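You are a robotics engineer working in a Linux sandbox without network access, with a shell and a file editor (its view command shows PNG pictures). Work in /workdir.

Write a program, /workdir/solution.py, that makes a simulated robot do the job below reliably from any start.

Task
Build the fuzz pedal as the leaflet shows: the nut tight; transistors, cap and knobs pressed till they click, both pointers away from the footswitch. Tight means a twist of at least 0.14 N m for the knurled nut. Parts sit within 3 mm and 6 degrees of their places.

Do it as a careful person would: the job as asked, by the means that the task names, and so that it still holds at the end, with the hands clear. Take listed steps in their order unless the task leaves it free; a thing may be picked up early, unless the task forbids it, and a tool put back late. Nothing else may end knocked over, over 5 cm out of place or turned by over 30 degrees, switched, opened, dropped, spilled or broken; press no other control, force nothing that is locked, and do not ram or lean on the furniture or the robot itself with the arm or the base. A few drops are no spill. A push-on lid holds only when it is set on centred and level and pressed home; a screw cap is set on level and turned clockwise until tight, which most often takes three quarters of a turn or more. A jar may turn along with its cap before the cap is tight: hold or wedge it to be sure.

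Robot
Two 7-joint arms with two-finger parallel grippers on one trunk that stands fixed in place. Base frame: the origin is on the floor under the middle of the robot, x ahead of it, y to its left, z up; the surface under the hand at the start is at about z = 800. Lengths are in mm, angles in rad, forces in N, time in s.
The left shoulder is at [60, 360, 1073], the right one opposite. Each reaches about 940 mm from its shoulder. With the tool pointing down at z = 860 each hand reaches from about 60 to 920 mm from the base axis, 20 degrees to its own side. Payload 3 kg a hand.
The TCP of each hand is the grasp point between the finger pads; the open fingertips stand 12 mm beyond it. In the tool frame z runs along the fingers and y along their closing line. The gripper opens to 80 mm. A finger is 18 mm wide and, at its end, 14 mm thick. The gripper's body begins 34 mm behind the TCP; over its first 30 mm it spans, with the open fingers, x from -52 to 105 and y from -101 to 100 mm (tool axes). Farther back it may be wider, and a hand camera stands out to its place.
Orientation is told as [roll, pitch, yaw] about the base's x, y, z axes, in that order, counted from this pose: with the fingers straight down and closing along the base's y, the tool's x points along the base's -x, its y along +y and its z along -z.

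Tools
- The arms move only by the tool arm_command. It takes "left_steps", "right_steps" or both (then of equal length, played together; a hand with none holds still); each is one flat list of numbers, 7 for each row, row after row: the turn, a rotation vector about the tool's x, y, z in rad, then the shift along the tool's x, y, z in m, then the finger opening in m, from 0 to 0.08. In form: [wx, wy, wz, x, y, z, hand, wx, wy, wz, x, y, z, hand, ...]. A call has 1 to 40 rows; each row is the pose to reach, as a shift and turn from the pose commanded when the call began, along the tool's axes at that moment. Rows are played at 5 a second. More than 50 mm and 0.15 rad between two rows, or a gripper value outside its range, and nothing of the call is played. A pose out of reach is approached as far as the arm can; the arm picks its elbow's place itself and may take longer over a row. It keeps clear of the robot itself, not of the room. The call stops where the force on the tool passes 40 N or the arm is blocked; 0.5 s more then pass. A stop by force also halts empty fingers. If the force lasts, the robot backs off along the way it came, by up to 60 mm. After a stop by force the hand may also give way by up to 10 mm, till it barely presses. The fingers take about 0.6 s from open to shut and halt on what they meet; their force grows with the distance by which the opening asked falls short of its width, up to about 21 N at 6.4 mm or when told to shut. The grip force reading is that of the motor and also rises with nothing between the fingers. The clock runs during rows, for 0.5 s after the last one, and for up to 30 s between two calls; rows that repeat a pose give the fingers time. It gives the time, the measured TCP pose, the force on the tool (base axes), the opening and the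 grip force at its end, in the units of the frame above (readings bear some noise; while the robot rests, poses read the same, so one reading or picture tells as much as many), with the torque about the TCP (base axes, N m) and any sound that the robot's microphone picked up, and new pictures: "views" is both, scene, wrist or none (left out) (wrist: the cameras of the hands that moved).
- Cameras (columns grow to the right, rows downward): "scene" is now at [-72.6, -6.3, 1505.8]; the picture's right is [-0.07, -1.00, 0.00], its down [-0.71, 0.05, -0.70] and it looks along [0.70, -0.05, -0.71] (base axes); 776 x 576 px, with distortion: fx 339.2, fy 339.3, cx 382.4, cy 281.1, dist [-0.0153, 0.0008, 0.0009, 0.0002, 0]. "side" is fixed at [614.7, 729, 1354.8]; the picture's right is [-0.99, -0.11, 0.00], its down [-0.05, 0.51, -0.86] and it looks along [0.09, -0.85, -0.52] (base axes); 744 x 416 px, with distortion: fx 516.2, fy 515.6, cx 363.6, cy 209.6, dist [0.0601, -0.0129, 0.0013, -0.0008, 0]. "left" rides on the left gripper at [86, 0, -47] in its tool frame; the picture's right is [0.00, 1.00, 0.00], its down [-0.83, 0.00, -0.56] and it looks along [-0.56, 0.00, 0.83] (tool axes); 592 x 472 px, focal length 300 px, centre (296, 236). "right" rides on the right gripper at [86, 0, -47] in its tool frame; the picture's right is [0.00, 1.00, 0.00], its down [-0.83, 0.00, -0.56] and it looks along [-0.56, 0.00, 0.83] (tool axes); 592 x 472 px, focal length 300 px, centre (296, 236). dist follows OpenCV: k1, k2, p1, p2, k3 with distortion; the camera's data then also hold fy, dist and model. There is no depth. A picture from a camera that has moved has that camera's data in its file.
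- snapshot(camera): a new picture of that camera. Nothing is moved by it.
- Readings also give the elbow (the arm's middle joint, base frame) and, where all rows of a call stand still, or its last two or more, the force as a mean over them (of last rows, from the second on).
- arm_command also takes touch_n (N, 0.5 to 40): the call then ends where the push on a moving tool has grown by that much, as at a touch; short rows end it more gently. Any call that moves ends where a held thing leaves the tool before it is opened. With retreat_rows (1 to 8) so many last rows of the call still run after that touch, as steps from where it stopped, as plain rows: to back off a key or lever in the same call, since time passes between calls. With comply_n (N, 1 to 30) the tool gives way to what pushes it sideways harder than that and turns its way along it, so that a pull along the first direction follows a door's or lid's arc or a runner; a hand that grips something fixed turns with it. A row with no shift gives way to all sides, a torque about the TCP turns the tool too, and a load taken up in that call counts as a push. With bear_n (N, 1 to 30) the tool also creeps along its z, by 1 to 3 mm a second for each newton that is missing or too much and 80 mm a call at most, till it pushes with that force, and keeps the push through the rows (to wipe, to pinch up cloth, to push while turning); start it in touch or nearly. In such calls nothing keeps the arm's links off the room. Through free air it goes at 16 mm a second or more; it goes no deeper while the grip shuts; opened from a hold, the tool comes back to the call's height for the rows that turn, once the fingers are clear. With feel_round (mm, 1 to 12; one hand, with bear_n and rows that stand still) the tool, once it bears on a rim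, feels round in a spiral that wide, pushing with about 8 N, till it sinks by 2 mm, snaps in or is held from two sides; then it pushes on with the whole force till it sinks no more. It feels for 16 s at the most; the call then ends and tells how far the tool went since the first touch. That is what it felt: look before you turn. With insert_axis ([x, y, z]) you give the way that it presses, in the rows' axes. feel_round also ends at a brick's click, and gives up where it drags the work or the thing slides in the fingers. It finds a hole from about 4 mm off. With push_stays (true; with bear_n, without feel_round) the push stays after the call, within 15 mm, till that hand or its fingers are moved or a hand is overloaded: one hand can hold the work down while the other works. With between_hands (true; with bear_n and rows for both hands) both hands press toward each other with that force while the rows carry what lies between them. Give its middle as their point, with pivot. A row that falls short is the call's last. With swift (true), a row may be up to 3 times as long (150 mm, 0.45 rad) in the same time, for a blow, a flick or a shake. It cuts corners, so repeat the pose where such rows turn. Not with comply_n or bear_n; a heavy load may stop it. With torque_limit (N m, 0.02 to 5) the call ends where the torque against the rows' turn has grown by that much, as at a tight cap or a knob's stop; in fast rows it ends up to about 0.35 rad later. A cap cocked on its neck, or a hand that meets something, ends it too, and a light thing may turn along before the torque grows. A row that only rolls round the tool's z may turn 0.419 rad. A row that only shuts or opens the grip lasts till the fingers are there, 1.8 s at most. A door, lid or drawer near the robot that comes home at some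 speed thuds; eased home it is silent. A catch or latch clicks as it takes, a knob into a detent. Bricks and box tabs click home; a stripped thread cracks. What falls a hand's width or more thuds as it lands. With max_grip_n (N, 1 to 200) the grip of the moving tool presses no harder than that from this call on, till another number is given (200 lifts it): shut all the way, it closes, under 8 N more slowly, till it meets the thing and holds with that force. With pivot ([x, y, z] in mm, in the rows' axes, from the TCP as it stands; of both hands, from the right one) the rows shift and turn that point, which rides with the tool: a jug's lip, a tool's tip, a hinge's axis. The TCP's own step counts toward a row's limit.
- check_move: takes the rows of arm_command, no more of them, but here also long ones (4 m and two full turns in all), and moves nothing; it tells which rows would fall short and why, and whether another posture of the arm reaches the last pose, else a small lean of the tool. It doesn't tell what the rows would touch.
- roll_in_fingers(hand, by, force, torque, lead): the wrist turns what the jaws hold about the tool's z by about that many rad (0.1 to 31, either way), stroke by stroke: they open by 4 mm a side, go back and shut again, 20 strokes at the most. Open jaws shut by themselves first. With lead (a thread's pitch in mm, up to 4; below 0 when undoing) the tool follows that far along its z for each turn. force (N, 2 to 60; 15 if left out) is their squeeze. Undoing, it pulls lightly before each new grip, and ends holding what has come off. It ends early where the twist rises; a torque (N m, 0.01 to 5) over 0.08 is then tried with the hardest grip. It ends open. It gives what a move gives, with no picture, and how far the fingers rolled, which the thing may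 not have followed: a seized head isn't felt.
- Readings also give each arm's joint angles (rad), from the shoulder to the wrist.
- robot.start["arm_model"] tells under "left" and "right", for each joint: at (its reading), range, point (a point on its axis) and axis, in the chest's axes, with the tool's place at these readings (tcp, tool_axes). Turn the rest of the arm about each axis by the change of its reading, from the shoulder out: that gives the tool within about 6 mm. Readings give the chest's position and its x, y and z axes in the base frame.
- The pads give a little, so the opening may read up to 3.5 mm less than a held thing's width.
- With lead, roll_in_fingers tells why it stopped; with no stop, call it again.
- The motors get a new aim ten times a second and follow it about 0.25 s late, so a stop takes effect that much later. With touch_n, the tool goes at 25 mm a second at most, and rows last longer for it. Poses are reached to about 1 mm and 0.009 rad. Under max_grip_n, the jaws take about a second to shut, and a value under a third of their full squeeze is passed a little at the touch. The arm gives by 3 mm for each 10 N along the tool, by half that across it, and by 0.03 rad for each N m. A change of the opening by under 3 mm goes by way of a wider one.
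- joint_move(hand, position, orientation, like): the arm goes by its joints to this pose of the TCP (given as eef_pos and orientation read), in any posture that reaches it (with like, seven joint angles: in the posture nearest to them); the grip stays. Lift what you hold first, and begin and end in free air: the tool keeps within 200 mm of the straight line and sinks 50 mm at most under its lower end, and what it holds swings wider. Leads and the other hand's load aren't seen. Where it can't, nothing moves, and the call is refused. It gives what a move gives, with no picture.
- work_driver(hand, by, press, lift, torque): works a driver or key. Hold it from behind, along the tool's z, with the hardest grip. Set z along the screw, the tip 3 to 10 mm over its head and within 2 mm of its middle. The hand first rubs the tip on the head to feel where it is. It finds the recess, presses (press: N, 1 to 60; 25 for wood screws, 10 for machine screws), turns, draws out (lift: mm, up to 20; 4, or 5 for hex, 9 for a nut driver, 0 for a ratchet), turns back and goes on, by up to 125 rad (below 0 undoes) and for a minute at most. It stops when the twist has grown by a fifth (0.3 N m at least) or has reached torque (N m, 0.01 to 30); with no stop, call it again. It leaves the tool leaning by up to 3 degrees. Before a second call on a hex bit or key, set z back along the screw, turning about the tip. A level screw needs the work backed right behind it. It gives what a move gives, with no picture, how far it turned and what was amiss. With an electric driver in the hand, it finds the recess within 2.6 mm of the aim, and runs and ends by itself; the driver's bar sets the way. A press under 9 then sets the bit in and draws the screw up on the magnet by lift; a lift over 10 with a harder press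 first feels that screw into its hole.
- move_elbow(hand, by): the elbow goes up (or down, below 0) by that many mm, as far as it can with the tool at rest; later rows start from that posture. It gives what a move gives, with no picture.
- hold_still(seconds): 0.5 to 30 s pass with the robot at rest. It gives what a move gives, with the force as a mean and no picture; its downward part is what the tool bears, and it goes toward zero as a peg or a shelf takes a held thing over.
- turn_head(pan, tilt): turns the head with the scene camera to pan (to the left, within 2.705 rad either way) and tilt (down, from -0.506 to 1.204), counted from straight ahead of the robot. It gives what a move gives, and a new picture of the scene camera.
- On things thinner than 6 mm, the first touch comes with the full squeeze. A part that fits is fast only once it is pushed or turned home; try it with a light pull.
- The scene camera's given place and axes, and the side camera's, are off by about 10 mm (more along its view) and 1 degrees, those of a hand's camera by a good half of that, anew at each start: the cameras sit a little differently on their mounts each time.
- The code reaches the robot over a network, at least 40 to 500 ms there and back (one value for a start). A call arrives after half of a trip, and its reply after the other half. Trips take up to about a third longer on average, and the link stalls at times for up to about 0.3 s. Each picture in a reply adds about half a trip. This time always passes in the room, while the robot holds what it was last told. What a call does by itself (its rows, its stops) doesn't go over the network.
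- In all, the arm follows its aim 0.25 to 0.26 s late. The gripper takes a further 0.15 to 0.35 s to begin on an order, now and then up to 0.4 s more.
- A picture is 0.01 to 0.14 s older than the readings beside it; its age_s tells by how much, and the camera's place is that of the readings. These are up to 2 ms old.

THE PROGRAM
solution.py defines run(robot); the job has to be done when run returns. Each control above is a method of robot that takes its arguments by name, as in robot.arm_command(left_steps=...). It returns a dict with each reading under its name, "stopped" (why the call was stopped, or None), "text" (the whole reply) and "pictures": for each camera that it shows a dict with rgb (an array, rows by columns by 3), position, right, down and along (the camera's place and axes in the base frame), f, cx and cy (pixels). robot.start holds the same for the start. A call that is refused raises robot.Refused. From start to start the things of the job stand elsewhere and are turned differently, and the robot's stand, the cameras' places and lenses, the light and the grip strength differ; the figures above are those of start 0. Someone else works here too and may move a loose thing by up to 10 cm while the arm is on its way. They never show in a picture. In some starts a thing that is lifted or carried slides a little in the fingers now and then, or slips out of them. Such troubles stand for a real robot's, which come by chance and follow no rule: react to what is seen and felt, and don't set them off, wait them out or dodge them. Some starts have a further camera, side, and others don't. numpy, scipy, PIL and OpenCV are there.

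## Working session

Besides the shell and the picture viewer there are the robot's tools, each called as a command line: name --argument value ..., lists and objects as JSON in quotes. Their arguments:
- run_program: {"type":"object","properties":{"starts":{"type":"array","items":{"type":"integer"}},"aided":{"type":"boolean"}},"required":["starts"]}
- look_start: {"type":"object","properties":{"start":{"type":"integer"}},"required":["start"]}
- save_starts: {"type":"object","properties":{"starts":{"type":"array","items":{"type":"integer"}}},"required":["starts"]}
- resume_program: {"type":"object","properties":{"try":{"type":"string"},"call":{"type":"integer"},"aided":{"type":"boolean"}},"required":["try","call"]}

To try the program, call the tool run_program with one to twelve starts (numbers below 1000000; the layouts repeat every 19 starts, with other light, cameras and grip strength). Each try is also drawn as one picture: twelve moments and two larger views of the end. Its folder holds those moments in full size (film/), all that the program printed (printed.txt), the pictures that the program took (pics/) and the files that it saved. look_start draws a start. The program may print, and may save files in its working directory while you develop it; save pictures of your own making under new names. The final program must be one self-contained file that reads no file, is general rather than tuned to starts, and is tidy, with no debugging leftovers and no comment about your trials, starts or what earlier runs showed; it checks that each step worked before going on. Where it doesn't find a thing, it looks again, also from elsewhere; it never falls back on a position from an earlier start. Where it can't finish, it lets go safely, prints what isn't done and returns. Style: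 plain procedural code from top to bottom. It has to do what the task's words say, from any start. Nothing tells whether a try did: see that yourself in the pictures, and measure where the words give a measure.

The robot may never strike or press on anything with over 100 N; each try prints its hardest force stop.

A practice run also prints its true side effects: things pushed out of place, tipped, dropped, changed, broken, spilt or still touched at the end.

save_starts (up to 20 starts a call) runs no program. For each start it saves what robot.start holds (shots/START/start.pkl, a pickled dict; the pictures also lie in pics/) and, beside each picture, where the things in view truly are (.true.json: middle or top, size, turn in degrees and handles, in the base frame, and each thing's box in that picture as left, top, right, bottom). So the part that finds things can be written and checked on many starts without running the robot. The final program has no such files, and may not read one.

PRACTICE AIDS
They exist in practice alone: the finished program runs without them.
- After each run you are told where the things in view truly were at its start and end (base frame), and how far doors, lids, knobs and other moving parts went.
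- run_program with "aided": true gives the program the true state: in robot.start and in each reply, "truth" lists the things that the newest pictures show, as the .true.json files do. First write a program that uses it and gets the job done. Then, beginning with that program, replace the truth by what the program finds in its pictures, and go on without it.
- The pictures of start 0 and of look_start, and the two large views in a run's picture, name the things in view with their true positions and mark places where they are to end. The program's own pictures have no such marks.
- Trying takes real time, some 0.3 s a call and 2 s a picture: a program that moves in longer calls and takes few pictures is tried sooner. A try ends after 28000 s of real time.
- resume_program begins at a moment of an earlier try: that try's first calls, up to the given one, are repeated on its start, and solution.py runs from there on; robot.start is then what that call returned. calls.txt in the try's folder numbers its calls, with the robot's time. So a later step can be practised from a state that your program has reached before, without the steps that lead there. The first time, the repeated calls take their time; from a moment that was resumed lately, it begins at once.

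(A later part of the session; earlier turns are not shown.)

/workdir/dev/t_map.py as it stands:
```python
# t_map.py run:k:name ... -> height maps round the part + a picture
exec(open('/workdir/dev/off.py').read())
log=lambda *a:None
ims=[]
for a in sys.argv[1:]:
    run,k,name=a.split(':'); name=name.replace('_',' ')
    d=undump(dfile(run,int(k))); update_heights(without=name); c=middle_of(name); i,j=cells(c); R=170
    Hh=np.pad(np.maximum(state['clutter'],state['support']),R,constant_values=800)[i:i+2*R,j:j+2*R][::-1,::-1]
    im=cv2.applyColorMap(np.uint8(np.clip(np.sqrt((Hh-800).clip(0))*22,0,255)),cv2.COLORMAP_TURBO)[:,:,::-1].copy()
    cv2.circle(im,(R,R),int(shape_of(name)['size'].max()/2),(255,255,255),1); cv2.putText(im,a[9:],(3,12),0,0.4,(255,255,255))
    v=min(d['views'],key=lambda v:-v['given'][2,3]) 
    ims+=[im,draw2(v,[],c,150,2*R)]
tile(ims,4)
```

run_program --starts '[210,211,213,216,218,220,221,222,223,225,226,227]' --aided true

```text
start 210: the program ran to its end; ended at 1214 s after 647 calls; force stops 0; side effects: none; picture: runs/038_start210/film.png
truly, at the start (base frame, mm): fuzz circuit board middle [759.0, -150.0, 840.0], turned -90.0 degrees; nine volt battery middle [805.0, -217.0, 820.0], turned -10.0 degrees; pedal cover middle [715.0, 55.0, 829.0], turned -90.0 degrees; germanium transistor middle [621.0, -137.0, 820.0], turned -4.0 degrees; germanium transistor middle [642.0, -171.0, 820.0], turned -155.0 degrees; knurled nut middle [753.0, 209.0, 817.0], turned 42.0 degrees; footswitch cap middle [849.0, -15.0, 806.0], turned -18.0 degrees; pointer knob middle [595.0, 180.0, 808.0], turned 56.0 degrees; pointer knob middle [787.0, 137.0, 820.0], turned -75.0 degrees; pedal base middle [715.0, -50.0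, 846.0], turned -90.0 degrees; pedal work board middle [715.0, -50.0, 810.0], turned -90.0 degrees; hook-up wire middle [860.0, 138.0, 802.0], turned -90.0 degrees; pedal circuit board middle [915.0, 140.0, 810.0], turned -90.0 degrees; soldering iron middle [965.0, 270.0, 848.0], turned -90.0 degrees; cable tester out socket middle [922.0, 20.0, 841.0], turned to 0.0 degrees (shut 0.0, open 30.0); fuzz pedal leaflet middle [715.0, -535.0, 933.0], turned -90.0 degrees
truly, at the end (base frame, mm): fuzz circuit board middle [747.0, -49.0, 846.0], turned -87.0 degrees; nine volt battery middle [687.0, -50.0, 828.0], turned -88.0 degrees; pedal cover middle [715.0, -48.0, 837.0], turned -88.0 degrees; germanium transistor middle [733.0, -64.0, 838.0], turned -48.0 degrees; germanium transistor middle [731.0, -35.0, 838.0], turned -174.0 degrees; knurled nut middle [655.0, -51.0, 859.0], turned 75.0 degrees; footswitch cap middle [655.0, -51.0, 878.0], turned -96.0 degrees; pointer knob middle [768.0, -33.0, 865.0], turned -87.0 degrees; pointer knob middle [770.0, -62.0, 865.0], turned -87.0 degrees
truly, parts that move: cable tester out socket turns from 0 (shut) to 30 (open) degrees: 0 at the start, 0 to 0 on the way, 0 at the end; cable tester test button slides from 0 (shut) to 3 (open) mm: -0 at the start, -0 to -0 on the way, -0 at the end; cable tester in socket turns from 0 (shut) to 30 (open) degrees: 0 at the start, 0 to 0 on the way, 0 at the end
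The pedal is built.

start 211: the program ran to its end; ended at 1669 s after 876 calls; force stops 0; side effects: none; picture: runs/038_start211/film.png
truly, at the start (base frame, mm): fuzz circuit board middle [809.0, -150.0, 840.0], turned -90.0 degrees; nine volt battery middle [680.0, -166.0, 820.0], turned -108.0 degrees; pedal cover middle [718.0, 158.0, 829.0], turned -16.0 degrees; germanium transistor middle [942.0, -172.0, 805.0], turned -20.0 degrees; germanium transistor middle [717.0, -107.0, 820.0], turned 179.0 degrees; knurled nut middle [890.0, -56.0, 805.0], turned 175.0 degrees; footswitch cap middle [644.0, -272.0, 806.0], turned 57.0 degrees; pointer knob middle [642.0, -5.0, 808.0], turned -126.0 degrees; pointer knob middle [807.0, 234.0, 808.0], turned 87.0 degrees; fuzz pedal leaflet middle [765.0, -535.0, 933.0], turned -90.0 degrees; pedal base middle [765.0, -50.0, 846.0], turned -90.0 degrees; hook-up wire middle [910.0, 138.0, 802.0], turned -90.0 degrees
truly, at the end (base frame, mm): fuzz circuit board middle [799.0, -49.0, 846.0], turned -88.0 degrees; nine volt battery middle [737.0, -51.0, 828.0], turned -89.0 degrees; pedal cover middle [767.0, -48.0, 837.0], turned -89.0 degrees; germanium transistor middle [784.0, -64.0, 837.0], turned 161.0 degrees; germanium transistor middle [783.0, -36.0, 838.0], turned 96.0 degrees; knurled nut middle [706.0, -50.0, 859.0], turned -138.0 degrees; footswitch cap middle [706.0, -50.0, 878.0], turned 136.0 degrees; pointer knob middle [820.0, -34.0, 864.0], turned -89.0 degrees; pointer knob middle [821.0, -63.0, 864.0], turned -90.0 degrees
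truly, parts that move: cable tester out socket turns from 0 (shut) to 30 (open) degrees: 0 at the start, 0 to 0 on the way, 0 at the end; cable tester test button slides from 0 (shut) to 3 (open) mm: -0 at the start, -0 to -0 on the way, -0 at the end; cable tester in socket turns from 0 (shut) to 30 (open) degrees: 0 at the start, 0 to 0 on the way, 0 at the end
The pedal is built.

start 213: the program ran to its end; ended at 1525 s after 739 calls; force stops 0; side effects: none; picture: runs/038_start213/film.png
truly, at the start (base frame, mm): fuzz circuit board middle [809.0, -100.0, 840.0], turned -90.0 degrees; nine volt battery middle [881.0, -195.0, 816.0], turned -28.0 degrees; pedal cover middle [765.0, 105.0, 829.0], turned -90.0 degrees; germanium transistor middle [656.0, -50.0, 808.0], turned -18.0 degrees; germanium transistor middle [848.0, -242.0, 820.0], turned 42.0 degrees; knurled nut middle [888.0, -6.0, 805.0], turned -90.0 degrees; footswitch cap middle [749.0, -211.0, 818.0], turned 115.0 degrees; pointer knob middle [890.0, 152.0, 808.0], turned -23.0 degrees; pointer knob middle [642.0, 81.0, 810.0], turned 95.0 degrees; pedal base middle [765.0, 0.0, 846.0], turned -90.0 degrees; pedal work board middle [765.0, 0.0, 810.0], turned -90.0 degrees
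truly, at the end (base frame, mm): fuzz circuit board middle [797.0, -1.0, 846.0], turned -90.0 degrees; nine volt battery middle [736.0, -1.0, 828.0], turned -91.0 degrees; pedal cover middle [764.0, 0.0, 837.0], turned -91.0 degrees; germanium transistor middle [782.0, -15.0, 837.0], turned -169.0 degrees; knurled nut middle [705.0, 1.0, 859.0], turned 109.0 degrees; footswitch cap middle [705.0, 1.0, 878.0], turned 170.0 degrees; pointer knob middle [819.0, 13.0, 864.0], turned -90.0 degrees; pointer knob middle [819.0, -16.0, 864.0], turned -91.0 degrees
truly, parts that move: cable tester test button slides from 0 (shut) to 3 (open) mm: -0 at the start, -0 to -0 on the way, -0 at the end; cable tester out socket turns from 0 (shut) to 30 (open) degrees: 0 at the start, 0 to 0 on the way, 0 at the end; cable tester in socket turns from 0 (shut) to 30 (open) degrees: 0 at the start, 0 to 0 on the way, 0 at the end
The pedal is built.

start 216: the program ran to its end; ended at 1675 s after 815 calls; force stops 0; side effects: none; picture: runs/038_start216/film.png
truly, at the start (base frame, mm): fuzz circuit board middle [659.0, -200.0, 840.0], turned -90.0 degrees; nine volt battery middle [739.0, -306.0, 808.0], turned 71.0 degrees; pedal cover middle [615.0, 5.0, 829.0], turned -90.0 degrees; germanium transistor middle [611.0, 60.0, 820.0], turned 160.0 degrees; germanium transistor middle [580.0, -268.0, 820.0], turned 130.0 degrees; knurled nut middle [506.0, 26.0, 811.0], turned -80.0 degrees; footswitch cap middle [661.0, -346.0, 818.0], turned -9.0 degrees; pointer knob middle [653.0, 134.0, 820.0], turned 166.0 degrees; pointer knob middle [728.0, -5.0, 814.0], turned 130.0 degrees; hook-up wire middle [760.0, 88.0, 802.0], turned -90.0 degrees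; pedal base middle [615.0, -100.0, 846.0], turned -90.0 degrees; soldering iron middle [865.0, 220.0, 848.0], turned -90.0 degrees; pedal work board middle [615.0, -100.0, 810.0], turned -90.0 degrees; pedal circuit board middle [815.0, 90.0, 810.0], turned -90.0 degrees; fuzz pedal leaflet middle [615.0, -585.0, 933.0], turned -90.0 degrees; cable tester out socket middle [822.0, -30.0, 841.0], turned to 0.0 degrees (shut 0.0, open 30.0)
truly, at the end (base frame, mm): fuzz circuit board middle [646.0, -99.0, 846.0], turned -90.0 degrees; nine volt battery middle [586.0, -99.0, 828.0], turned -90.0 degrees; pedal cover middle [614.0, -98.0, 837.0], turned -90.0 degrees; germanium transistor middle [631.0, -85.0, 838.0], turned -107.0 degrees; germanium transistor middle [631.0, -113.0, 837.0], turned 174.0 degrees; knurled nut middle [554.0, -98.0, 859.0], turned -131.0 degrees; footswitch cap middle [554.0, -98.0, 878.0], turned -4.0 degrees; pointer knob middle [668.0, -85.0, 864.0], turned -89.0 degrees; pointer knob middle [668.0, -114.0, 864.0], turned -90.0 degrees; fuzz pedal leaflet middle [615.0, -585.0, 933.0], turned -90.0 degrees
truly, parts that move: cable tester out socket turns from 0 (shut) to 30 (open) degrees: 0 at the start, 0 to 0 on the way, 0 at the end; cable tester test button slides from 0 (shut) to 3 (open) mm: -0 at the start, -0 to -0 on the way, -0 at the end; cable tester in socket turns from 0 (shut) to 30 (open) degrees: 0 at the start, 0 to 0 on the way, 0 at the end
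The pedal is built.

start 218: the program ran to its end; ended at 1313 s after 675 calls; force stops 0; side effects: none; picture: runs/038_start218/film.png
truly, at the start (base frame, mm): fuzz circuit board middle [759.0, -100.0, 840.0], turned -90.0 degrees; nine volt battery middle [829.0, -117.0, 819.0], turned -88.0 degrees; pedal cover middle [669.0, 164.0, 829.0], turned -26.0 degrees; germanium transistor middle [661.0, -235.0, 820.0], turned -99.0 degrees; germanium transistor middle [636.0, -133.0, 820.0], turned -150.0 degrees; knurled nut middle [851.0, 128.0, 805.0], turned 38.0 degrees; footswitch cap middle [810.0, -176.0, 818.0], turned -153.0 degrees; pointer knob middle [603.0, -23.0, 808.0], turned -160.0 degrees; pointer knob middle [837.0, 241.0, 808.0], turned -133.0 degrees; fuzz pedal leaflet middle [715.0, -485.0, 933.0], turned -90.0 degrees; pedal base middle [715.0, 0.0, 846.0], turned -90.0 degrees; pedal work board middle [715.0, 0.0, 810.0], turned -90.0 degrees; jack plug middle [868.0, -260.0, 807.0], turned -90.0 degrees; jack plug middle [868.0, -165.0, 807.0], turned -90.0 degrees; jack plug middle [868.0, -300.0, 807.0], turned -90.0 degrees; jack plug middle [868.0, -125.0, 807.0], turned -90.0 degrees
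truly, at the end (base frame, mm): fuzz circuit board middle [745.0, -1.0, 846.0], turned -89.0 degrees; nine volt battery middle [685.0, -1.0, 828.0], turned -91.0 degrees; pedal cover middle [712.0, -1.0, 837.0], turned -89.0 degrees; germanium transistor middle [729.0, 12.0, 837.0], turned -75.0 degrees; germanium transistor middle [730.0, -16.0, 838.0], turned -69.0 degrees; knurled nut middle [653.0, -1.0, 859.0], turned -71.0 degrees; footswitch cap middle [653.0, -1.0, 878.0], turned -61.0 degrees; pointer knob middle [766.0, 14.0, 864.0], turned -91.0 degrees; pointer knob middle [767.0, -15.0, 864.0], turned -91.0 degrees
truly, parts that move: cable tester test button slides from 0 (shut) to 3 (open) mm: -0 at the start, -0 to -0 on the way, -0 at the end; cable tester out socket turns from 0 (shut) to 30 (open) degrees: 0 at the start, 0 to 0 on the way, 0 at the end; cable tester in socket turns from 0 (shut) to 30 (open) degrees: 0 at the start, 0 to 0 on the way, 0 at the end
The pedal is built.

start 220: the program ran to its end; ended at 2593 s after 1214 calls; force stops 0; side effects: none; picture: runs/038_start220/film.png
truly, at the start (base frame, mm): fuzz circuit board middle [659.0, -150.0, 840.0], turned -90.0 degrees; nine volt battery middle [588.0, -279.0, 820.0], turned 163.0 degrees; pedal cover middle [574.0, 53.0, 829.0], turned 110.0 degrees; germanium transistor middle [495.0, -92.0, 808.0], turned 33.0 degrees; germanium transistor middle [759.0, 21.0, 808.0], turned 75.0 degrees; knurled nut middle [579.0, -136.0, 817.0], turned 166.0 degrees; footswitch cap middle [749.0, -130.0, 806.0], turned 164.0 degrees; pointer knob middle [502.0, 183.0, 813.0], turned 162.0 degrees; pointer knob middle [728.0, 198.0, 808.0], turned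 63.0 degrees; fuzz pedal leaflet middle [615.0, -535.0, 933.0], turned -90.0 degrees; jack plug middle [768.0, -310.0, 807.0], turned -90.0 degrees; jack plug middle [768.0, -350.0, 807.0], turned -90.0 degrees; jack plug middle [768.0, -215.0, 807.0], turned -90.0 degrees; soldering iron middle [865.0, 270.0, 848.0], turned -90.0 degrees; jack plug middle [768.0, -175.0, 807.0], turned -90.0 degrees; hook-up wire middle [760.0, 138.0, 802.0], turned -90.0 degrees
truly, at the end (base frame, mm): fuzz circuit board middle [647.0, -51.0, 846.0], turned -89.0 degrees; nine volt battery middle [586.0, -51.0, 828.0], turned -90.0 degrees; pedal cover middle [614.0, -51.0, 837.0], turned -89.0 degrees; germanium transistor middle [632.0, -38.0, 838.0], turned -160.0 degrees; germanium transistor middle [632.0, -66.0, 838.0], turned 18.0 degrees; knurled nut middle [555.0, -52.0, 859.0], turned 158.0 degrees; footswitch cap middle [555.0, -52.0, 878.0], turned -38.0 degrees; pointer knob middle [669.0, -37.0, 864.0], turned -91.0 degrees; pointer knob middle [789.0, 79.0, 808.0], turned 47.0 degrees; fuzz pedal leaflet middle [615.0, -535.0, 933.0], turned -90.0 degrees
truly, parts that move: cable tester out socket turns from 0 (shut) to 30 (open) degrees: 0 at the start, 0 to 0 on the way, 0 at the end; cable tester test button slides from 0 (shut) to 3 (open) mm: -0 at the start, -0 to -0 on the way, -0 at the end; cable tester in socket turns from 0 (shut) to 30 (open) degrees: 0 at the start, 0 to 0 on the way, 0 at the end; cell tester test button slides from 0 (shut) to 3 (open) mm: -0 at the start, -0 to -0 on the way, -0 at the end; valve tester heater knob turns from 0 (shut) to 120 (open) degrees: 0 at the start, 0 to 0 on the way, 0 at the end
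Stopped, as the blue knob could not be fitted. Not done: blue knob.

start 221: the program ran to its end; ended at 1397 s after 671 calls; force stops 0; side effects: none; picture: runs/038_start221/film.png
truly, at the start (base frame, mm): fuzz circuit board middle [760.0, -150.0, 840.0], turned -90.0 degrees; nine volt battery middle [589.0, -162.0, 813.0], turned -107.0 degrees; pedal cover middle [715.0, 55.0, 829.0], turned -90.0 degrees; germanium transistor middle [846.0, 34.0, 808.0], turned 65.0 degrees; germanium transistor middle [847.0, -268.0, 808.0], turned -2.0 degrees; knurled nut middle [844.0, -106.0, 805.0], turned 109.0 degrees; footswitch cap middle [598.0, -277.0, 806.0], turned 31.0 degrees; pointer knob middle [597.0, 137.0, 808.0], turned -28.0 degrees; pointer knob middle [603.0, -15.0, 808.0], turned -40.0 degrees; pedal base middle [715.0, -50.0, 846.0], turned -90.0 degrees; pedal work board middle [715.0, -50.0, 810.0], turned -90.0 degrees; hook-up wire middle [860.0, 138.0, 802.0], turned -90.0 degrees; pedal circuit board middle [915.0, 140.0, 810.0], turned -90.0 degrees; fuzz pedal leaflet middle [715.0, -535.0, 933.0], turned -90.0 degrees; soldering iron middle [964.0, 270.0, 848.0], turned -90.0 degrees; cable tester out socket middle [922.0, 20.0, 841.0], turned to 0.0 degrees (shut 0.0, open 30.0)
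truly, at the end (base frame, mm): fuzz circuit board middle [746.0, -47.0, 846.0], turned -87.0 degrees; nine volt battery middle [687.0, -47.0, 828.0], turned -88.0 degrees; pedal cover middle [713.0, -47.0, 837.0], turned -87.0 degrees; germanium transistor middle [729.0, -34.0, 837.0], turned 99.0 degrees; knurled nut middle [654.0, -50.0, 859.0], turned 10.0 degrees; footswitch cap middle [654.0, -50.0, 878.0], turned -140.0 degrees; pointer knob middle [766.0, -31.0, 864.0], turned -86.0 degrees; pointer knob middle [768.0, -60.0, 864.0], turned -86.0 degrees
truly, parts that move: cable tester out socket turns from 0 (shut) to 30 (open) degrees: 0 at the start, 0 to 0 on the way, 0 at the end; cable tester test button slides from 0 (shut) to 3 (open) mm: -0 at the start, -0 to -0 on the way, -0 at the end; cable tester in socket turns from 0 (shut) to 30 (open) degrees: 0 at the start, 0 to 0 on the way, 0 at the end
The pedal is built.

start 222: the program ran to its end; ended at 1625 s after 817 calls; force stops 0; side effects: none; picture: runs/038_start222/film.png
truly, at the start (base frame, mm): fuzz circuit board middle [709.0, -100.0, 840.0], turned -90.0 degrees; nine volt battery middle [592.0, -235.0, 820.0], turned -31.0 degrees; pedal cover middle [737.0, 248.0, 829.0], turned 0.0 degrees; germanium transistor middle [617.0, 100.0, 820.0], turned -170.0 degrees; germanium transistor middle [773.0, -185.0, 808.0], turned -82.0 degrees; knurled nut middle [543.0, 37.0, 805.0], turned 116.0 degrees; footswitch cap middle [654.0, -162.0, 818.0], turned 45.0 degrees; pointer knob middle [777.0, 48.0, 814.0], turned -49.0 degrees; pointer knob middle [580.0, 197.0, 820.0], turned -118.0 degrees; pedal base middle [665.0, 0.0, 846.0], turned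 -90.0 degrees; fuzz pedal leaflet middle [665.0, -485.0, 933.0], turned -90.0 degrees; pedal work board middle [665.0, 0.0, 810.0], turned -90.0 degrees; jack plug middle [818.0, -165.0, 807.0], turned -90.0 degrees; jack plug middle [818.0, -260.0, 807.0], turned -90.0 degrees; jack plug middle [818.0, -125.0, 807.0], turned -90.0 degrees; jack plug middle [818.0, -300.0, 807.0], turned -90.0 degrees
truly, at the end (base frame, mm): fuzz circuit board middle [698.0, 2.0, 846.0], turned -87.0 degrees; nine volt battery middle [637.0, 0.0, 828.0], turned -88.0 degrees; pedal cover middle [665.0, 3.0, 837.0], turned -88.0 degrees; germanium transistor middle [682.0, 16.0, 837.0], turned -139.0 degrees; germanium transistor middle [683.0, -12.0, 837.0], turned -100.0 degrees; knurled nut middle [606.0, 0.0, 859.0], turned 167.0 degrees; footswitch cap middle [606.0, 0.0, 878.0], turned -12.0 degrees; pointer knob middle [719.0, 18.0, 864.0], turned -87.0 degrees; pointer knob middle [720.0, -11.0, 864.0], turned -89.0 degrees; fuzz pedal leaflet middle [665.0, -485.0, 933.0], turned -90.0 degrees
truly, parts that move: cable tester out socket turns from 0 (shut) to 30 (open) degrees: 0 at the start, 0 to 0 on the way, 0 at the end; cable tester test button slides from 0 (shut) to 3 (open) mm: -0 at the start, -0 to -0 on the way, -0 at the end; cable tester in socket turns from 0 (shut) to 30 (open) degrees: 0 at the start, 0 to 0 on the way, 0 at the end
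The pedal is built.

start 223: the program ran to its end; ended at 1690 s after 812 calls; force stops 0; side effects: none; picture: runs/038_start223/film.png
truly, at the start (base frame, mm): fuzz circuit board middle [759.0, -50.0, 840.0], turned -90.0 degrees; nine volt battery middle [896.0, -50.0, 808.0], turned 81.0 degrees; pedal cover middle [715.0, 155.0, 829.0], turned -90.0 degrees; germanium transistor middle [877.0, -175.0, 806.0], turned 135.0 degrees; germanium transistor middle [591.0, 112.0, 808.0], turned -84.0 degrees; knurled nut middle [763.0, 255.0, 817.0], turned 46.0 degrees; footswitch cap middle [601.0, -116.0, 806.0], turned -40.0 degrees; pointer knob middle [721.0, 333.0, 808.0], turned -56.0 degrees; pointer knob middle [592.0, -29.0, 810.0], turned -72.0 degrees; pedal base middle [715.0, 50.0, 846.0], turned -90.0 degrees; fuzz pedal leaflet middle [715.0, -435.0, 933.0], turned -90.0 degrees; pedal work board middle [715.0, 50.0, 810.0], turned -90.0 degrees; jack plug middle [868.0, -210.0, 807.0], turned -90.0 degrees; hook-up wire middle [860.0, 238.0, 802.0], turned -90.0 degrees; jack plug middle [868.0, -250.0, 807.0], turned -90.0 degrees; jack plug middle [889.0, -119.0, 807.0], turned -102.0 degrees
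truly, at the end (base frame, mm): fuzz circuit board middle [748.0, 49.0, 846.0], turned -90.0 degrees; nine volt battery middle [687.0, 51.0, 828.0], turned -93.0 degrees; pedal cover middle [716.0, 51.0, 837.0], turned -91.0 degrees; germanium transistor middle [733.0, 63.0, 837.0], turned 39.0 degrees; germanium transistor middle [733.0, 35.0, 838.0], turned -33.0 degrees; knurled nut middle [656.0, 52.0, 859.0], turned 59.0 degrees; footswitch cap middle [656.0, 52.0, 878.0], turned -128.0 degrees; pointer knob middle [770.0, 64.0, 864.0], turned -91.0 degrees; pointer knob middle [770.0, 35.0, 865.0], turned -91.0 degrees; fuzz pedal leaflet middle [705.0, -450.0, 933.0], turned -89.0 degrees
truly, parts that move: cable tester test button slides from 0 (shut) to 3 (open) mm: -0 at the start, -0 to -0 on the way, -0 at the end; cable tester out socket turns from 0 (shut) to 30 (open) degrees: 0 at the start, 0 to 0 on the way, 0 at the end; cable tester in socket turns from 0 (shut) to 30 (open) degrees: 0 at the start, 0 to 0 on the way, 0 at the end
The pedal is built.

start 225: the program crashed; ended at 592 s after 302 calls; force stops 0; side effects: none; picture: runs/038_start225/film.png
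truly, at the start (base frame, mm): fuzz circuit board middle [759.0, -150.0, 840.0], turned -90.0 degrees; nine volt battery middle [657.0, -284.0, 820.0], turned 136.0 degrees; pedal cover middle [755.0, 59.0, 829.0], turned 93.0 degrees; germanium transistor middle [825.0, -271.0, 808.0], turned -30.0 degrees; germanium transistor middle [762.0, 6.0, 820.0], turned -50.0 degrees; knurled nut middle [798.0, 266.0, 805.0], turned -144.0 degrees; footswitch cap middle [593.0, -11.0, 806.0], turned 90.0 degrees; pointer knob middle [645.0, 184.0, 820.0], turned 37.0 degrees; pointer knob middle [780.0, 132.0, 820.0], turned 120.0 degrees; fuzz pedal leaflet middle [715.0, -535.0, 933.0], turned -90.0 degrees; pedal base middle [715.0, -50.0, 846.0], turned -90.0 degrees; pedal work board middle [715.0, -50.0, 810.0], turned -90.0 degrees; jack plug middle [868.0, -310.0, 807.0], turned -90.0 degrees; jack plug middle [868.0, -350.0, 807.0], turned -90.0 degrees; jack plug middle [868.0, -215.0, 807.0], turned -90.0 degrees; jack plug middle [868.0, -175.0, 807.0], turned -90.0 degrees
truly, at the end (base frame, mm): fuzz circuit board middle [748.0, -50.0, 846.0], turned -89.0 degrees; nine volt battery middle [687.0, -49.0, 828.0], turned -89.0 degrees; pedal cover middle [755.0, 59.0, 829.0], turned 93.0 degrees; germanium transistor middle [733.0, -64.0, 838.0], turned 11.0 degrees; germanium transistor middle [733.0, -36.0, 838.0], turned -76.0 degrees; knurled nut middle [798.0, 266.0, 805.0], turned -144.0 degrees; footswitch cap middle [593.0, -11.0, 806.0], turned 90.0 degrees; pointer knob middle [645.0, 184.0, 820.0], turned 37.0 degrees; pointer knob middle [780.0, 132.0, 820.0], turned 120.0 degrees; pedal base middle [715.0, -50.0, 846.0], turned -90.0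 degrees; pedal work board middle [715.0, -50.0, 810.0], turned -90.0 degrees; cable tester test button middle [912.0, -30.0, 842.0], slid to -0.0 (shut 0.0, open 3.0); cable tester in socket middle [922.0, -80.0, 841.0], turned to 0.0 degrees (shut 0.0, open 30.0); jack plug middle [868.0, -175.0, 807.0], turned -90.0 degrees; cable tester out socket middle [922.0, 20.0, 841.0], turned to 0.0 degrees (shut 0.0, open 30.0); cable tester middle [930.0, -30.0, 820.0], turned -90.0 degrees
truly, parts that move: cable tester out socket turns from 0 (shut) to 30 (open) degrees: 0 at the start, 0 to 0 on the way, 0 at the end; cable tester test button slides from 0 (shut) to 3 (open) mm: -0 at the start, -0 to -0 on the way, -0 at the end; cable tester in socket turns from 0 (shut) to 30 (open) degrees: 0 at the start, 0 to 0 on the way, 0 at the end
Traceback (most recent call last):
  File "solution.py", line 1915, in run
    trouble = build(robot)
  File "solution.py", line 1908, in build
    action(robot, name, attempts[step])
    ~~~~~~^^^^^^^^^^^^^^^^^^^^^^^^^^^^^
  File "solution.py", line 1827, in fit_part
    if not locate(robot, name):
           ~~~~~~^^^^^^^^^^^^^
  File "solution.py", line 1186, in locate
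    for around in [state['last seen'][name]] * (name in state['last seen']) + [None]:
                   ~~~~~~~~~~~~~~~~~~^^^^^^
KeyError: 'cover'

start 226: the program ran to its end; ended at 1356 s after 730 calls; force stops 0; side effects: none; picture: runs/038_start226/film.png
truly, at the start (base frame, mm): fuzz circuit board middle [660.0, -150.0, 840.0], turned -90.0 degrees; nine volt battery middle [746.0, -197.0, 808.0], turned -171.0 degrees; pedal cover middle [615.0, 55.0, 829.0], turned -90.0 degrees; germanium transistor middle [679.0, -197.0, 820.0], turned -163.0 degrees; germanium transistor middle [611.0, -250.0, 820.0], turned -26.0 degrees; knurled nut middle [628.0, 254.0, 805.0], turned 144.0 degrees; footswitch cap middle [560.0, -179.0, 818.0], turned -75.0 degrees; pointer knob middle [644.0, 152.0, 820.0], turned -155.0 degrees; pointer knob middle [729.0, 77.0, 808.0], turned 157.0 degrees; fuzz pedal leaflet middle [615.0, -535.0, 933.0], turned -90.0 degrees; hook-up wire middle [760.0, 138.0, 802.0], turned -90.0 degrees; pedal base middle [615.0, -50.0, 846.0], turned -90.0 degrees; jack plug middle [768.0, -310.0, 807.0], turned -90.0 degrees; jack plug middle [768.0, -350.0, 807.0], turned -90.0 degrees; soldering iron middle [864.0, 270.0, 848.0], turned -90.0 degrees; pedal work board middle [615.0, -50.0, 810.0], turned -90.0 degrees
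truly, at the end (base frame, mm): fuzz circuit board middle [647.0, -49.0, 846.0], turned -88.0 degrees; nine volt battery middle [588.0, -49.0, 828.0], turned -90.0 degrees; pedal cover middle [615.0, -48.0, 837.0], turned -89.0 degrees; germanium transistor middle [631.0, -35.0, 838.0], turned -46.0 degrees; germanium transistor middle [632.0, -63.0, 838.0], turned -31.0 degrees; knurled nut middle [555.0, -49.0, 859.0], turned 129.0 degrees; footswitch cap middle [555.0, -49.0, 878.0], turned -164.0 degrees; pointer knob middle [668.0, -34.0, 864.0], turned -89.0 degrees; pointer knob middle [669.0, -63.0, 864.0], turned -89.0 degrees; fuzz pedal leaflet middle [615.0, -535.0, 933.0], turned -90.0 degrees
truly, parts that move: cable tester out socket turns from 0 (shut) to 30 (open) degrees: 0 at the start, 0 to 0 on the way, 0 at the end; cable tester test button slides from 0 (shut) to 3 (open) mm: -0 at the start, -0 to -0 on the way, -0 at the end; cable tester in socket turns from 0 (shut) to 30 (open) degrees: 0 at the start, 0 to 0 on the way, 0 at the end
The pedal is built.

start 227: the program ran to its end; ended at 1633 s after 817 calls; force stops 0; side effects: none; picture: runs/038_start227/film.png
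truly, at the start (base frame, mm): fuzz circuit board middle [809.0, -100.0, 840.0], turned -90.0 degrees; nine volt battery middle [725.0, 110.0, 820.0], turned 75.0 degrees; pedal cover middle [811.0, 149.0, 829.0], turned 178.0 degrees; germanium transistor middle [761.0, -57.0, 820.0], turned -100.0 degrees; germanium transistor middle [769.0, -250.0, 820.0], turned -179.0 degrees; knurled nut middle [897.0, 233.0, 805.0], turned -30.0 degrees; footswitch cap middle [888.0, -4.0, 806.0], turned -105.0 degrees; pointer knob middle [712.0, 190.0, 820.0], turned 55.0 degrees; pointer knob middle [653.0, 54.0, 814.0], turned -178.0 degrees; fuzz pedal leaflet middle [765.0, -485.0, 933.0], turned -90.0 degrees; pedal base middle [765.0, 0.0, 846.0], turned -90.0 degrees; pedal work board middle [765.0, 0.0, 810.0], turned -90.0 degrees; jack plug middle [918.0, -260.0, 807.0], turned -90.0 degrees; hook-up wire middle [910.0, 188.0, 802.0], turned -90.0 degrees; jack plug middle [918.0, -300.0, 807.0], turned -90.0 degrees; jack plug middle [918.0, -165.0, 807.0], turned -90.0 degrees
truly, at the end (base frame, mm): fuzz circuit board middle [798.0, 1.0, 846.0], turned -87.0 degrees; nine volt battery middle [737.0, -1.0, 828.0], turned -89.0 degrees; pedal cover middle [765.0, 2.0, 837.0], turned -88.0 degrees; germanium transistor middle [781.0, 15.0, 837.0], turned -166.0 degrees; germanium transistor middle [783.0, -13.0, 837.0], turned 10.0 degrees; knurled nut middle [705.0, -1.0, 859.0], turned -31.0 degrees; footswitch cap middle [705.0, -1.0, 878.0], turned -134.0 degrees; pointer knob middle [818.0, 17.0, 864.0], turned -88.0 degrees; pointer knob middle [820.0, -12.0, 864.0], turned -87.0 degrees
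truly, parts that move: cable tester test button slides from 0 (shut) to 3 (open) mm: -0 at the start, -0 to -0 on the way, -0 at the end; cable tester out socket turns from 0 (shut) to 30 (open) degrees: 0 at the start, 0 to 0 on the way, 0 at the end; cable tester in socket turns from 0 (shut) to 30 (open) degrees: 0 at the start, 0 to 0 on the way, 0 at the end
The pedal is built.
```

```bash
cd /workdir; W=150 dev/A 038_start21
```

```text
== 038_start210
536 over cover [ 0.21 0.19 -200.2 ] 1.13
536 STEP fit_part cover 1
551 locate cover [739.6 30.6 829.6] tilt 178 yaw -12.6 [ 0.22 0.64 1163.2 ] off [ 24.7 -24.5 0.7] TRUE [736.0, 19.0, 829.0] y-93.0 t0
908 assembly 0.68 [-1.3 2.6 -0.6] [714.3 -48.7 812. ] 2.2 2 TRUE [716.0, -50.0, 846.0] y-88.0 t0
908 STEP tighten_nut nut 1
1038 assembly 0.47 [ 0.3 -0.7 -0.6] [714.9 -49. 812. ] 0.7 3 TRUE [715.0, -50.0, 846.0] y-89.0 t0
1214 END None set()
== 038_start211
221 ASIDE nut 6.298857629415544
249 set down nut [ 4.8 87.69 -3.07 0.34] 1.2 11
440 plan transistor 2 ('right', 'rest', 10.2, 15, 29, 41)
468 down stopped in row 2 (TOUCH 7.32
473 down stopped in row 7 (TOUCH 7.45
475 STEP fit_part transistor 2 1
505 plan transistor 2 ('right', 'rest', 13.4, 15, 26, 45)
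527 down stopped in row 4 (TOUCH 7.1
533 down stopped in row 9 (TOUCH 5.81
535 STEP fit_part transistor 2 2
567 plan transistor 2 ('right', 'rest', 14.8, 15, 24, 41)
590 down stopped in row 2 (TOUCH 6.52
601 set down transistor 2 [-55.19 78.15 -0.72 0.16] 1.3 105
622 STEP fit_part transistor 2 3
674 plan transistor 2 ('left', 'pass', 2.3, 4.2, 18, 2)
700 meeting [615.65 -24.91 980. -0. -0. -0. ] 0.1 0.0
719 offered [[-0.11, 0.03, 0.99], [1.06, -0.34, 0.74]] [ 0.73 0.84 220.55]
726 taking None 0.5
1486 (6 pecks)
1509 (6 pecks)
1531 (6 pecks)
1531 set down blue knob [-46.21 88.46 0.91 0.46] 0.9 5
1547 STEP fit_part blue knob 1
1668 END None set()
== 038_start213
209 ASIDE nut 9.737940271528611
236 set down nut [-48.71 -86.87 2.23 0.54] 1.2 6
536 inspect transistor 1 [ 1.9 -0.1 -4.7] [ 3.3 -8.8 -30.4] [ 0.67 0.73 164.41] False TRUE [782.0, 14.0, 838.0] y-47.0 t1
536 inspect transistor 2 [ 2.4 0.1 -5.8] [-10.1 -5.1 131.6] [ 0.58 0.76 141.82] False TRUE [781.0, -14.0, 837.0] y-170.0 t1
601 plan battery ('right', 'rest', 9.5, 25.6, 35, 45)
633 set down battery [-36.92 198.19 -2.51 0.64] 2.1 21
650 STEP fit_part battery 1
671 locate battery [733.6 205. 820. ] tilt 0 yaw -144.3 [ 0.6 0.76 663.6 ] off [-3. -2.1 -8.3] TRUE [734.0, 205.0, 820.0] y36.0 t0
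1347 plan blue knob ('right', 'rest', 6.0, 19.8, 33, 20)
1380 set down blue knob [-45.87 -88.68 -1.69 0.85] 1.5 27
1399 STEP fit_part blue knob 1
1416 locate blue knob [718.3 -91.6 819.7] tilt 1 yaw 46.7 [ 0.77 0.93 531.79] off [-0.9 -5.5 -4.6] TRUE [718.0, -92.0, 820.0] y-43.0 t0
1524 END None set()
== 038_start216
488 plan battery ('right', 'rest', 10.3, 48.3, 65, 30)
525 down stopped in row 2 (TOUCH 7.23
537 set down battery [-39.79 197.88 -3.3 -0.44] 1.1 5
554 STEP fit_part battery 1
765 plan nut ('left', 'rest', 5.6, 21.5, 36, 2)
792 set down nut [-45.78 99.27 1.16 0.34] 0.3 18
807 STEP fit_part nut 1
833 locate nut [569.1 2.3 816. ] tilt 1 yaw 2.7 [ 0.83 0.56 277.78] off [ 0.6 2.6 -4.3] TRUE [569.0, 2.0, 817.0] y-10.0 t0
1116 plan cap ('right', 'rest', 13.3, 22, 35, 52)
1151 set down cap [-45.75 109.53 -2.57 -0.5 ] 4.6 98
1172 STEP fit_part cap 1
1199 locate cap [577.1 6.7 821.9] tilt 89 yaw -46.6 [ 0.68 0.84 319. ] off [ 9.2 -3.9 -1.7] TRUE [577.0, 7.0, 823.0] y124.0 t90
1225 plan cap ('left', 'rest', 5.6, 22, 36, 18)
1255 set down cap [-46.74 100.72 1.28 0.69] 0.7 32
1276 STEP fit_part cap 2
1292 locate cap [569.4 7.9 817.8] tilt 1 yaw 1.6 [ 0.75 0.84 348.62] off [ 1.4 6.7 -4.8] TRUE [569.0, 8.0, 818.0] y46.0 t0
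1496 plan blue knob ('right', 'rest', 5.3, 19.8, 34, 3)
1523 set down blue knob [-45.78 99.31 1.63 0.57] 0.2 6
1539 STEP fit_part blue knob 1
1674 END None set()
== 038_start218
497 inspect transistor 1 [ 1.1 -1. -5.7] [-1.2 -3.5 -8. ] [ 0.61 0.75 154.65] False TRUE [731.0, 15.0, 837.0] y-76.0 t1
497 inspect transistor 2 [ 1.2 -1.1 -5.9] [-8. 2.6 92.8] [ 0.61 0.72 140.93] False TRUE [731.0, -13.0, 838.0] y-70.0 t2
546 locate battery [ 828. -117.1 811.8] tilt 17 yaw 88.6 [ 0.76 0.75 748.74] off [-0.8 -0. -5.7] TRUE [828.0, -117.0, 814.0] y-91.0 t18
546 plan battery ('right', 'rest', 5.6, 48.3, 62, 14)
586 set down battery [ -38.02 -159.34 0.46 -0.03] 1.3 2
603 STEP fit_part battery 1
1211 locate blue knob [852.8 254.9 812.1] tilt 45 yaw -152.8 [ 0.26 0.65 59.55] off [16.4 15. 3.6] TRUE [860.0, 260.0, 808.0] y-132.0 t0
1312 END None set()
```

```bash
cd /workdir; W=150 dev/A 038_start22
```

```text
== 038_start220
442 inspect transistor 1 [ 0.2 -0.4 1.2] [ -8.4 -12.1 -150.7] [ 0.77 0.89 246.02] False TRUE [632.0, -36.0, 844.0] y-162.0 t11
442 STEP fit_part transistor 1 1
546 plan battery ('left', 'rest', 5.7, 48.3, 62, 20)
582 DROP battery [ 588. -280. 860.] 0.0
582 STEP fit_part battery 1
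642 plan battery ('left', 'rest', 5.7, 48.3, 62, 22)
674 set down battery [-40.68 200.42 -2.37 -0.28] 1.4 6
689 STEP fit_part battery 2
1224 plan cream knob ('left', 'rest', 5.3, 19.8, 34, 4)
1249 set down cream knob [-45.94 85.52 0.92 0.45] 0.3 5
1264 STEP fit_part cream knob 1
1400 heard: thud
1400 DROP blue knob [724. 108. 916.] 0.3
1400 travel left stopped in row 11 (left hand): the held thing left the tool; the commanded pose is now the 319.9 [664. -70. 898.] [725. 113. 925.] [ 
1400 STEP fit_part blue knob 1
1451 NO PLAN blue knob 50.0
1451 plan blue knob False
1451 SHOVE blue knob left 3.8 [815. 84. 816.] [ 0.4 -0. -0.92] [-43. -7. 0.]
1500 STEP fit_part blue knob 2
1559 NO PLAN blue knob 50.0
1559 plan blue knob False
1559 SHOVE blue knob left 159.5 [811. 91. 816.] [ 0.34 0.04 -0.94] [-42. -22. 0.]
1559 STEP fit_part blue knob 3
1718 locate blue knob [ 881.9 -419.2 814.2] tilt 42 yaw -134.0 [ 0.54 0.37 93.46] off [ 0.8 -1.6 -3.2] TRUE [669.0, -37.0, 864.0] y-91.0 t0
1766 locate blue knob [ 878.1 -283.9 811. ] tilt 90 yaw -26.8 [ 0.3 0.26 -93.02] off [13.9 4. 2.1] TRUE [669.0, -37.0, 864.0] y-91.0 t0
1766 STEP fit_part blue knob 4
1858 NO PLAN blue knob 50.0
1858 plan blue knob False
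1858 SHOVE blue knob left 5.5 [813. 88. 817.] [ 0.4 0.02 -0.92] [-43. -16. 0.]
1904 STEP fit_part blue knob 5
2039 locate blue knob [ 788.4 -349.5 812.1] tilt 85 yaw 13.8 [ 0.35 0.62 87.41] off [0.9 1.2 7.3] TRUE [669.0, -37.0, 864.0] y-91.0 t0
2039 STEP fit_part blue knob 6
2158 survey ['blue knob']
2158 STEP fit_part blue knob 7
2326 locate blue knob [ 779.8 -311.4 808.5] tilt 0 yaw -168.6 [ 0.32 0.6 92.95] off [ 3.2 -0.1 0. ] TRUE [669.0, -37.0, 864.0] y-91.0 t0
2326 STEP fit_part blue knob 8
2448 survey ['blue knob']
2448 STEP fit_part blue knob 9
2553 survey ['blue knob']
2593 END the blue knob could not be fitted set()
== 038_start221
507 plan battery ('left', 'rest', 6.1, 48.3, 62, 22)
546 set down battery [-29.44 198.01 1.25 0.8 ] 1.9 22
563 STEP fit_part battery 1
582 locate battery [699.7 149.4 820. ] tilt 0 yaw 161.4 [ 0.6 0.77 666.84] off [ 1.3 4.6 -4.9] TRUE [700.0, 149.0, 820.0] y-18.0 t0
647 DROP battery [703. 44. 877.] 0.0
647 travel left stopped in row 8 (left hand): the held thing left the tool; the commanded pose is now the 129.0 [688. -50. 856.] [704. 44. 885.] [ 0.1
647 STEP fit_part battery 2
1397 END None set()
== 038_start222
241 DROP board [ 709. -100. 884.] 0.1
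241 travel right stopped in row 2 (right hand): the held thing left the tool; the commanded pose is now the 102.7 [698. 1. 858.] [ 710. -100. 873.] [ 
241 STEP fit_part board 1
334 DROP board [715. -99. 887.] 0.0
334 travel right stopped in row 2 (right hand): the held thing left the tool; the commanded pose is now the 102.4 [698. 0. 857.] [715. -98. 875.] [ 0.
334 STEP fit_part board 2
520 DROP transistor 1 [682. 14. 874.] 0.1
520 travel left stopped in row 9 (left hand): the held thing left the tool; the commanded pose is now the 15.8 [682. 15. 870.] [682. 14. 886.] [ 0.63 
520 STEP fit_part transistor 1 1
774 plan battery ('left', 'rest', 5.7, 25.6, 40, 16)
814 set down battery [-33.26 101.2 -0.88 -0.19] 0.6 4
829 STEP fit_part battery 1
1249 assembly 0.69 [-0.4 3.2 0.7] [665.1 2.3 812. ] 2.0 2 TRUE [666.0, 1.0, 846.0] y-89.0 t0
1354 plan cream knob ('left', 'rest', 7.1, 19.8, 34, 14)
1379 set down cream knob [-46.31 89.11 -1.88 -0.42] 0.6 5
1397 STEP fit_part cream knob 1
1624 END None set()
== 038_start223
322 plan transistor 1 ('right', 'rest', 12.3, 15, 25, 50)
363 set down transistor 1 [-49.51 -85.11 -0.54 0.53] 0.8 82
385 STEP fit_part transistor 1 1
424 plan transistor 1 ('left', 'pass', 2.3, 4.2, 18, 5)
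443 meeting [ 656.13 -23.7 1000.45 -0. 0. 0. ] 0.2 0.0
463 offered [[-0.06, -0.03, 1.0], [0.35, 0.91, -0.52]] [ 0.69 0.76 153.08]
471 taking None 0.62
628 inspect transistor 1 [ 1.5 0.1 -4.1] [-2.2 -5.1 91.5] [ 0.73 0.67 168.14] False TRUE [732.0, 64.0, 837.0] y37.0 t1
673 plan battery ('right', 'rest', 24.6, 25.6, 45, 46)
673 SHOVE battery right 10.9 [889. -96. 821.] [ 0.6 -0.13 -0.79] [ 2. 22. 0.]
743 set down battery [ -38.58 -166.25 1.85 0.68] 1.3 8
764 STEP fit_part battery 1
812 plan battery ('right', 'rest', 5.1, 25.6, 40, 0)
844 set down battery [ -38.6 -166.34 -1.06 0. ] 1.2 0
855 STEP fit_part battery 2
1051 locate nut [777.3 260.7 827.2] tilt 104 yaw 3.2 [ 0.13 0. -254.46] off [14. 6. 10.3] TRUE [706.0, 269.0, 817.0] y56.0 t0
1514 plan blue knob ('left', 'rest', 5.9, 19.8, 34, 17)
1554 set down blue knob [-45.56 -86.21 -2.75 0.85] 1.2 30
1572 STEP fit_part blue knob 1
1599 locate blue knob [664.6 -37.9 820.5] tilt 0 yaw 124.7 [ 0.72 0.94 538.81] off [-6.5 -2.8 -4.6] TRUE [665.0, -38.0, 820.0] y35.0 t0
1690 END None set()
== 038_start225
119 survey ['cover', ]
459 plan battery ('left', 'rest', 5.8, 25.6, 40, 25)
497 set down battery [ -37.83 -167.58 -0.32 -0.36] 1.6 4
510 STEP fit_part battery 1
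== 038_start226
466 plan battery ('right', 'rest', 5.2, 25.6, 40, 0)
487 down stopped in row 3 (TOUCH 5.94
492 down stopped in row 8 (TOUCH 6.06
494 STEP fit_part battery 1
523 plan battery ('right', 'rest', 6.8, 25.6, 39, 9)
538 down stopped in row 2 (TOUCH 8.52
542 down stopped in row 7 (TOUCH 8.94
544 STEP fit_part battery 2
571 plan battery ('right', 'rest', 7.6, 25.6, 40, 17)
603 set down battery [-43.15 194.69 1.8 0.25] 1.5 3
619 STEP fit_part battery 3
1246 locate blue knob [728.7 69.8 812.3] tilt 55 yaw 12.3 [ 0.26 0. -238.96] off [-0. -7.3 3.8] TRUE [751.0, -5.0, 808.0] y163.0 t0
1356 END None set()
== 038_start227
205 ASIDE cap 10.636088801651482
242 set down cap [ -47.23 -128.4 2.16 0.54] 1.2 6
458 over transistor 2 [ 0.22 0.83 17.9 ] 1.29
458 STEP fit_part transistor 2 1
471 locate transistor 2 [ 765.1 -256.1 823.6] tilt 24 yaw -79.7 [ 0.34 0.62 53.95] off [-3.8 -6. 3.6] TRUE [781.0, -163.0, 817.0] y13.0 t95
547 plan transistor 2 ('right', 'rest', 6.7, 16, 21, 22)
578 set down transistor 2 [ -50.18 -194.3 1.19 0.05] 1.3 90
597 STEP fit_part transistor 2 2
634 plan transistor 2 ('right', 'pass', 3.1, 4.2, 16, 12)
667 meeting [615.72 12.07 992.03 -0. -0. -0. ] 50.4 0.0
667 set down transistor 2 [ -50.05 -194.68 -0.6 0.13] 1.3 94
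693 STEP fit_part transistor 2 3
738 plan transistor 2 ('right', 'pass', 2.3, 4.2, 18, 2)
768 meeting [662.99 13.32 991.09 -0. -0. 0. ] 1.7 0.0
787 offered [[-0.0, -0.0, 1.0], [1.02, 0.18, 0.45]] [ 0.7 0.74 148.76]
794 taking None 0.94
1407 seating cream knob [-0.33] 56.3
1447 assembly 0.49 [ 0.2 -1.4 -0.3] [765.7 0.1 812. ] 1.1 3 TRUE [765.0, 0.0, 846.0] y-89.0 t0
1479 plan blue knob ('right', 'rest', 5.4, 19.8, 34, 3)
1512 set down blue knob [-46.17 -78.26 1.35 -0.5 ] 1.0 7
1528 STEP fit_part blue knob 1
1632 END None set()
```

```bash
cd /workdir; awk '$1>=1370 && $1<=2330' runs/038_start220/log.txt | grep -v "spot\|elbow" | sed 's/np.float64//g; s/  */ /g' | cut -c1-170 | head -70
```

```text
1384 over blue knob [ 0.64 0.79 99.19] 0.67
1384 dump 50 over real 3367
1389 down None 0.78
1393 grip left 19.8 18.8 27.4
1400 heard: thud
1400 DROP blue knob [724. 108. 916.] 0.3
1400 travel left stopped in row 11 (left hand): the held thing left the tool; the commanded pose is now the 319.9 [664. -70. 898.] [725. 113. 925.] [ 0.25 0.65 0.13 1.51 
1400 STEP fit_part blue knob 1
1409 dump 51 search real 3402
1428 locate blue knob [789.2 78.9 807.4] tilt 178 yaw 174.3 [ 0.54 0.84 350.67] off [-0. 0. 0.1] TRUE [789.0, 79.0, 808.0] y47.0 t180
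1428 dump 52 locate real 3434
1451 assembly 0.67 [ 0.3 0.1 -1.2] [614.4 -51.8 812. ] 0.9 1 TRUE [615.0, -51.0, 846.0] y-90.0 t0
1451 dump 53 inspect real 3464
1451 NO PLAN blue knob 50.0
1451 plan blue knob False
1451 SHOVE blue knob left 3.8 [815. 84. 816.] [ 0.4 -0. -0.92] [-43. -7. 0.]
1500 STEP fit_part blue knob 2
1511 dump 54 search real 3561
1534 locate blue knob [789.1 79.4 806.9] tilt 178 yaw 175.0 [ 0.54 0.8 331.66] off [-0.2 0.1 -1.5] TRUE [789.0, 79.0, 808.0] y47.0 t180
1534 dump 55 locate real 3589
1559 assembly 0.67 [ 0. 0.1 -1. ] [614.4 -51.7 812. ] 1.0 1 TRUE [615.0, -51.0, 846.0] y-90.0 t0
1559 dump 56 inspect real 3618
1559 NO PLAN blue knob 50.0
1559 plan blue knob False
1559 SHOVE blue knob left 159.5 [811. 91. 816.] [ 0.34 0.04 -0.94] [-42. -22. 0.]
1559 STEP fit_part blue knob 3
1603 dump 57 search real 3685
1667 survey [('blue', 881, -418, 817, 134)]
1667 dump 58 survey real 3817
1718 locate blue knob [ 881.9 -419.2 814.2] tilt 42 yaw -134.0 [ 0.54 0.37 93.46] off [ 0.8 -1.6 -3.2] TRUE [669.0, -37.0, 864.0] y-91.0 t0
1718 dump 59 locate real 3863
1766 locate blue knob [ 878.1 -283.9 811. ] tilt 90 yaw -26.8 [ 0.3 0.26 -93.02] off [13.9 4. 2.1] TRUE [669.0, -37.0, 864.0] y-91.0 t0
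1766 dump 60 locate real 3936
1766 STEP fit_part blue knob 4
1818 dump 61 search real 4016
1835 locate blue knob [789.1 79. 807.5] tilt 177 yaw 171.3 [ 0.59 0.83 377.9 ] off [-0.4 -0.3 -0. ] TRUE [789.0, 79.0, 808.0] y47.0 t180
1835 dump 62 locate real 4043
1858 assembly 0.67 [ 0.1 -0.1 -1.2] [614.5 -51.8 812. ] 0.9 1 TRUE [615.0, -51.0, 846.0] y-90.0 t0
1858 dump 63 inspect real 4073
1858 NO PLAN blue knob 50.0
1858 plan blue knob False
1858 SHOVE blue knob left 5.5 [813. 88. 817.] [ 0.4 0.02 -0.92] [-43. -16. 0.]
1904 STEP fit_part blue knob 5
1915 dump 64 search real 4154
1981 survey [('blue', 787, -351, 805, 36)]
1981 dump 65 survey real 4270
2039 locate blue knob [ 788.4 -349.5 812.1] tilt 85 yaw 13.8 [ 0.35 0.62 87.41] off [0.9 1.2 7.3] TRUE [669.0, -37.0, 864.0] y-91.0 t0
2039 dump 66 locate real 4325
2039 STEP fit_part blue knob 6
2094 dump 67 search real 4405
2158 survey ['blue knob']
2158 dump 68 survey real 4530
2158 STEP fit_part blue knob 7
2204 dump 69 search real 4602
2272 survey [('blue', 777, -311, 808, 0)]
2272 dump 70 survey real 4731
2326 locate blue knob [ 779.8 -311.4 808.5] tilt 0 yaw -168.6 [ 0.32 0.6 92.95] off [ 3.2 -0.1 0. ] TRUE [669.0, -37.0, 864.0] y-91.0 t0
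2326 dump 71 locate real 4781
2326 STEP fit_part blue knob 8
```

```bash
cd /workdir; export OMP_NUM_THREADS=1; python3 dev/t_map.py 038_start220:52:blue_knob 2>&1 | tail -3; grep -n "" runs/038_start220/calls.txt | awk -F'[ :]+' '{print}' | sed -n '/ 145[0-9]\.\| 14[6-9][0-9]\./p' | cut -c1-200 | head -30
```

```text
753:753 1450.5 s arm_command
754:754 1450.6 s snapshot
755:755 1451.7 s arm_command
756:756 1451.8 s snapshot
757:757 1485.8 s arm_command
758:758 1486.9 s arm_command
759:759 1492.9 s arm_command
760:760 1494.1 s arm_command
761:761 1495.3 s arm_command
762:762 1496.5 s arm_command
763:763 1497.5 s arm_command
764:764 1498.9 s arm_command
```

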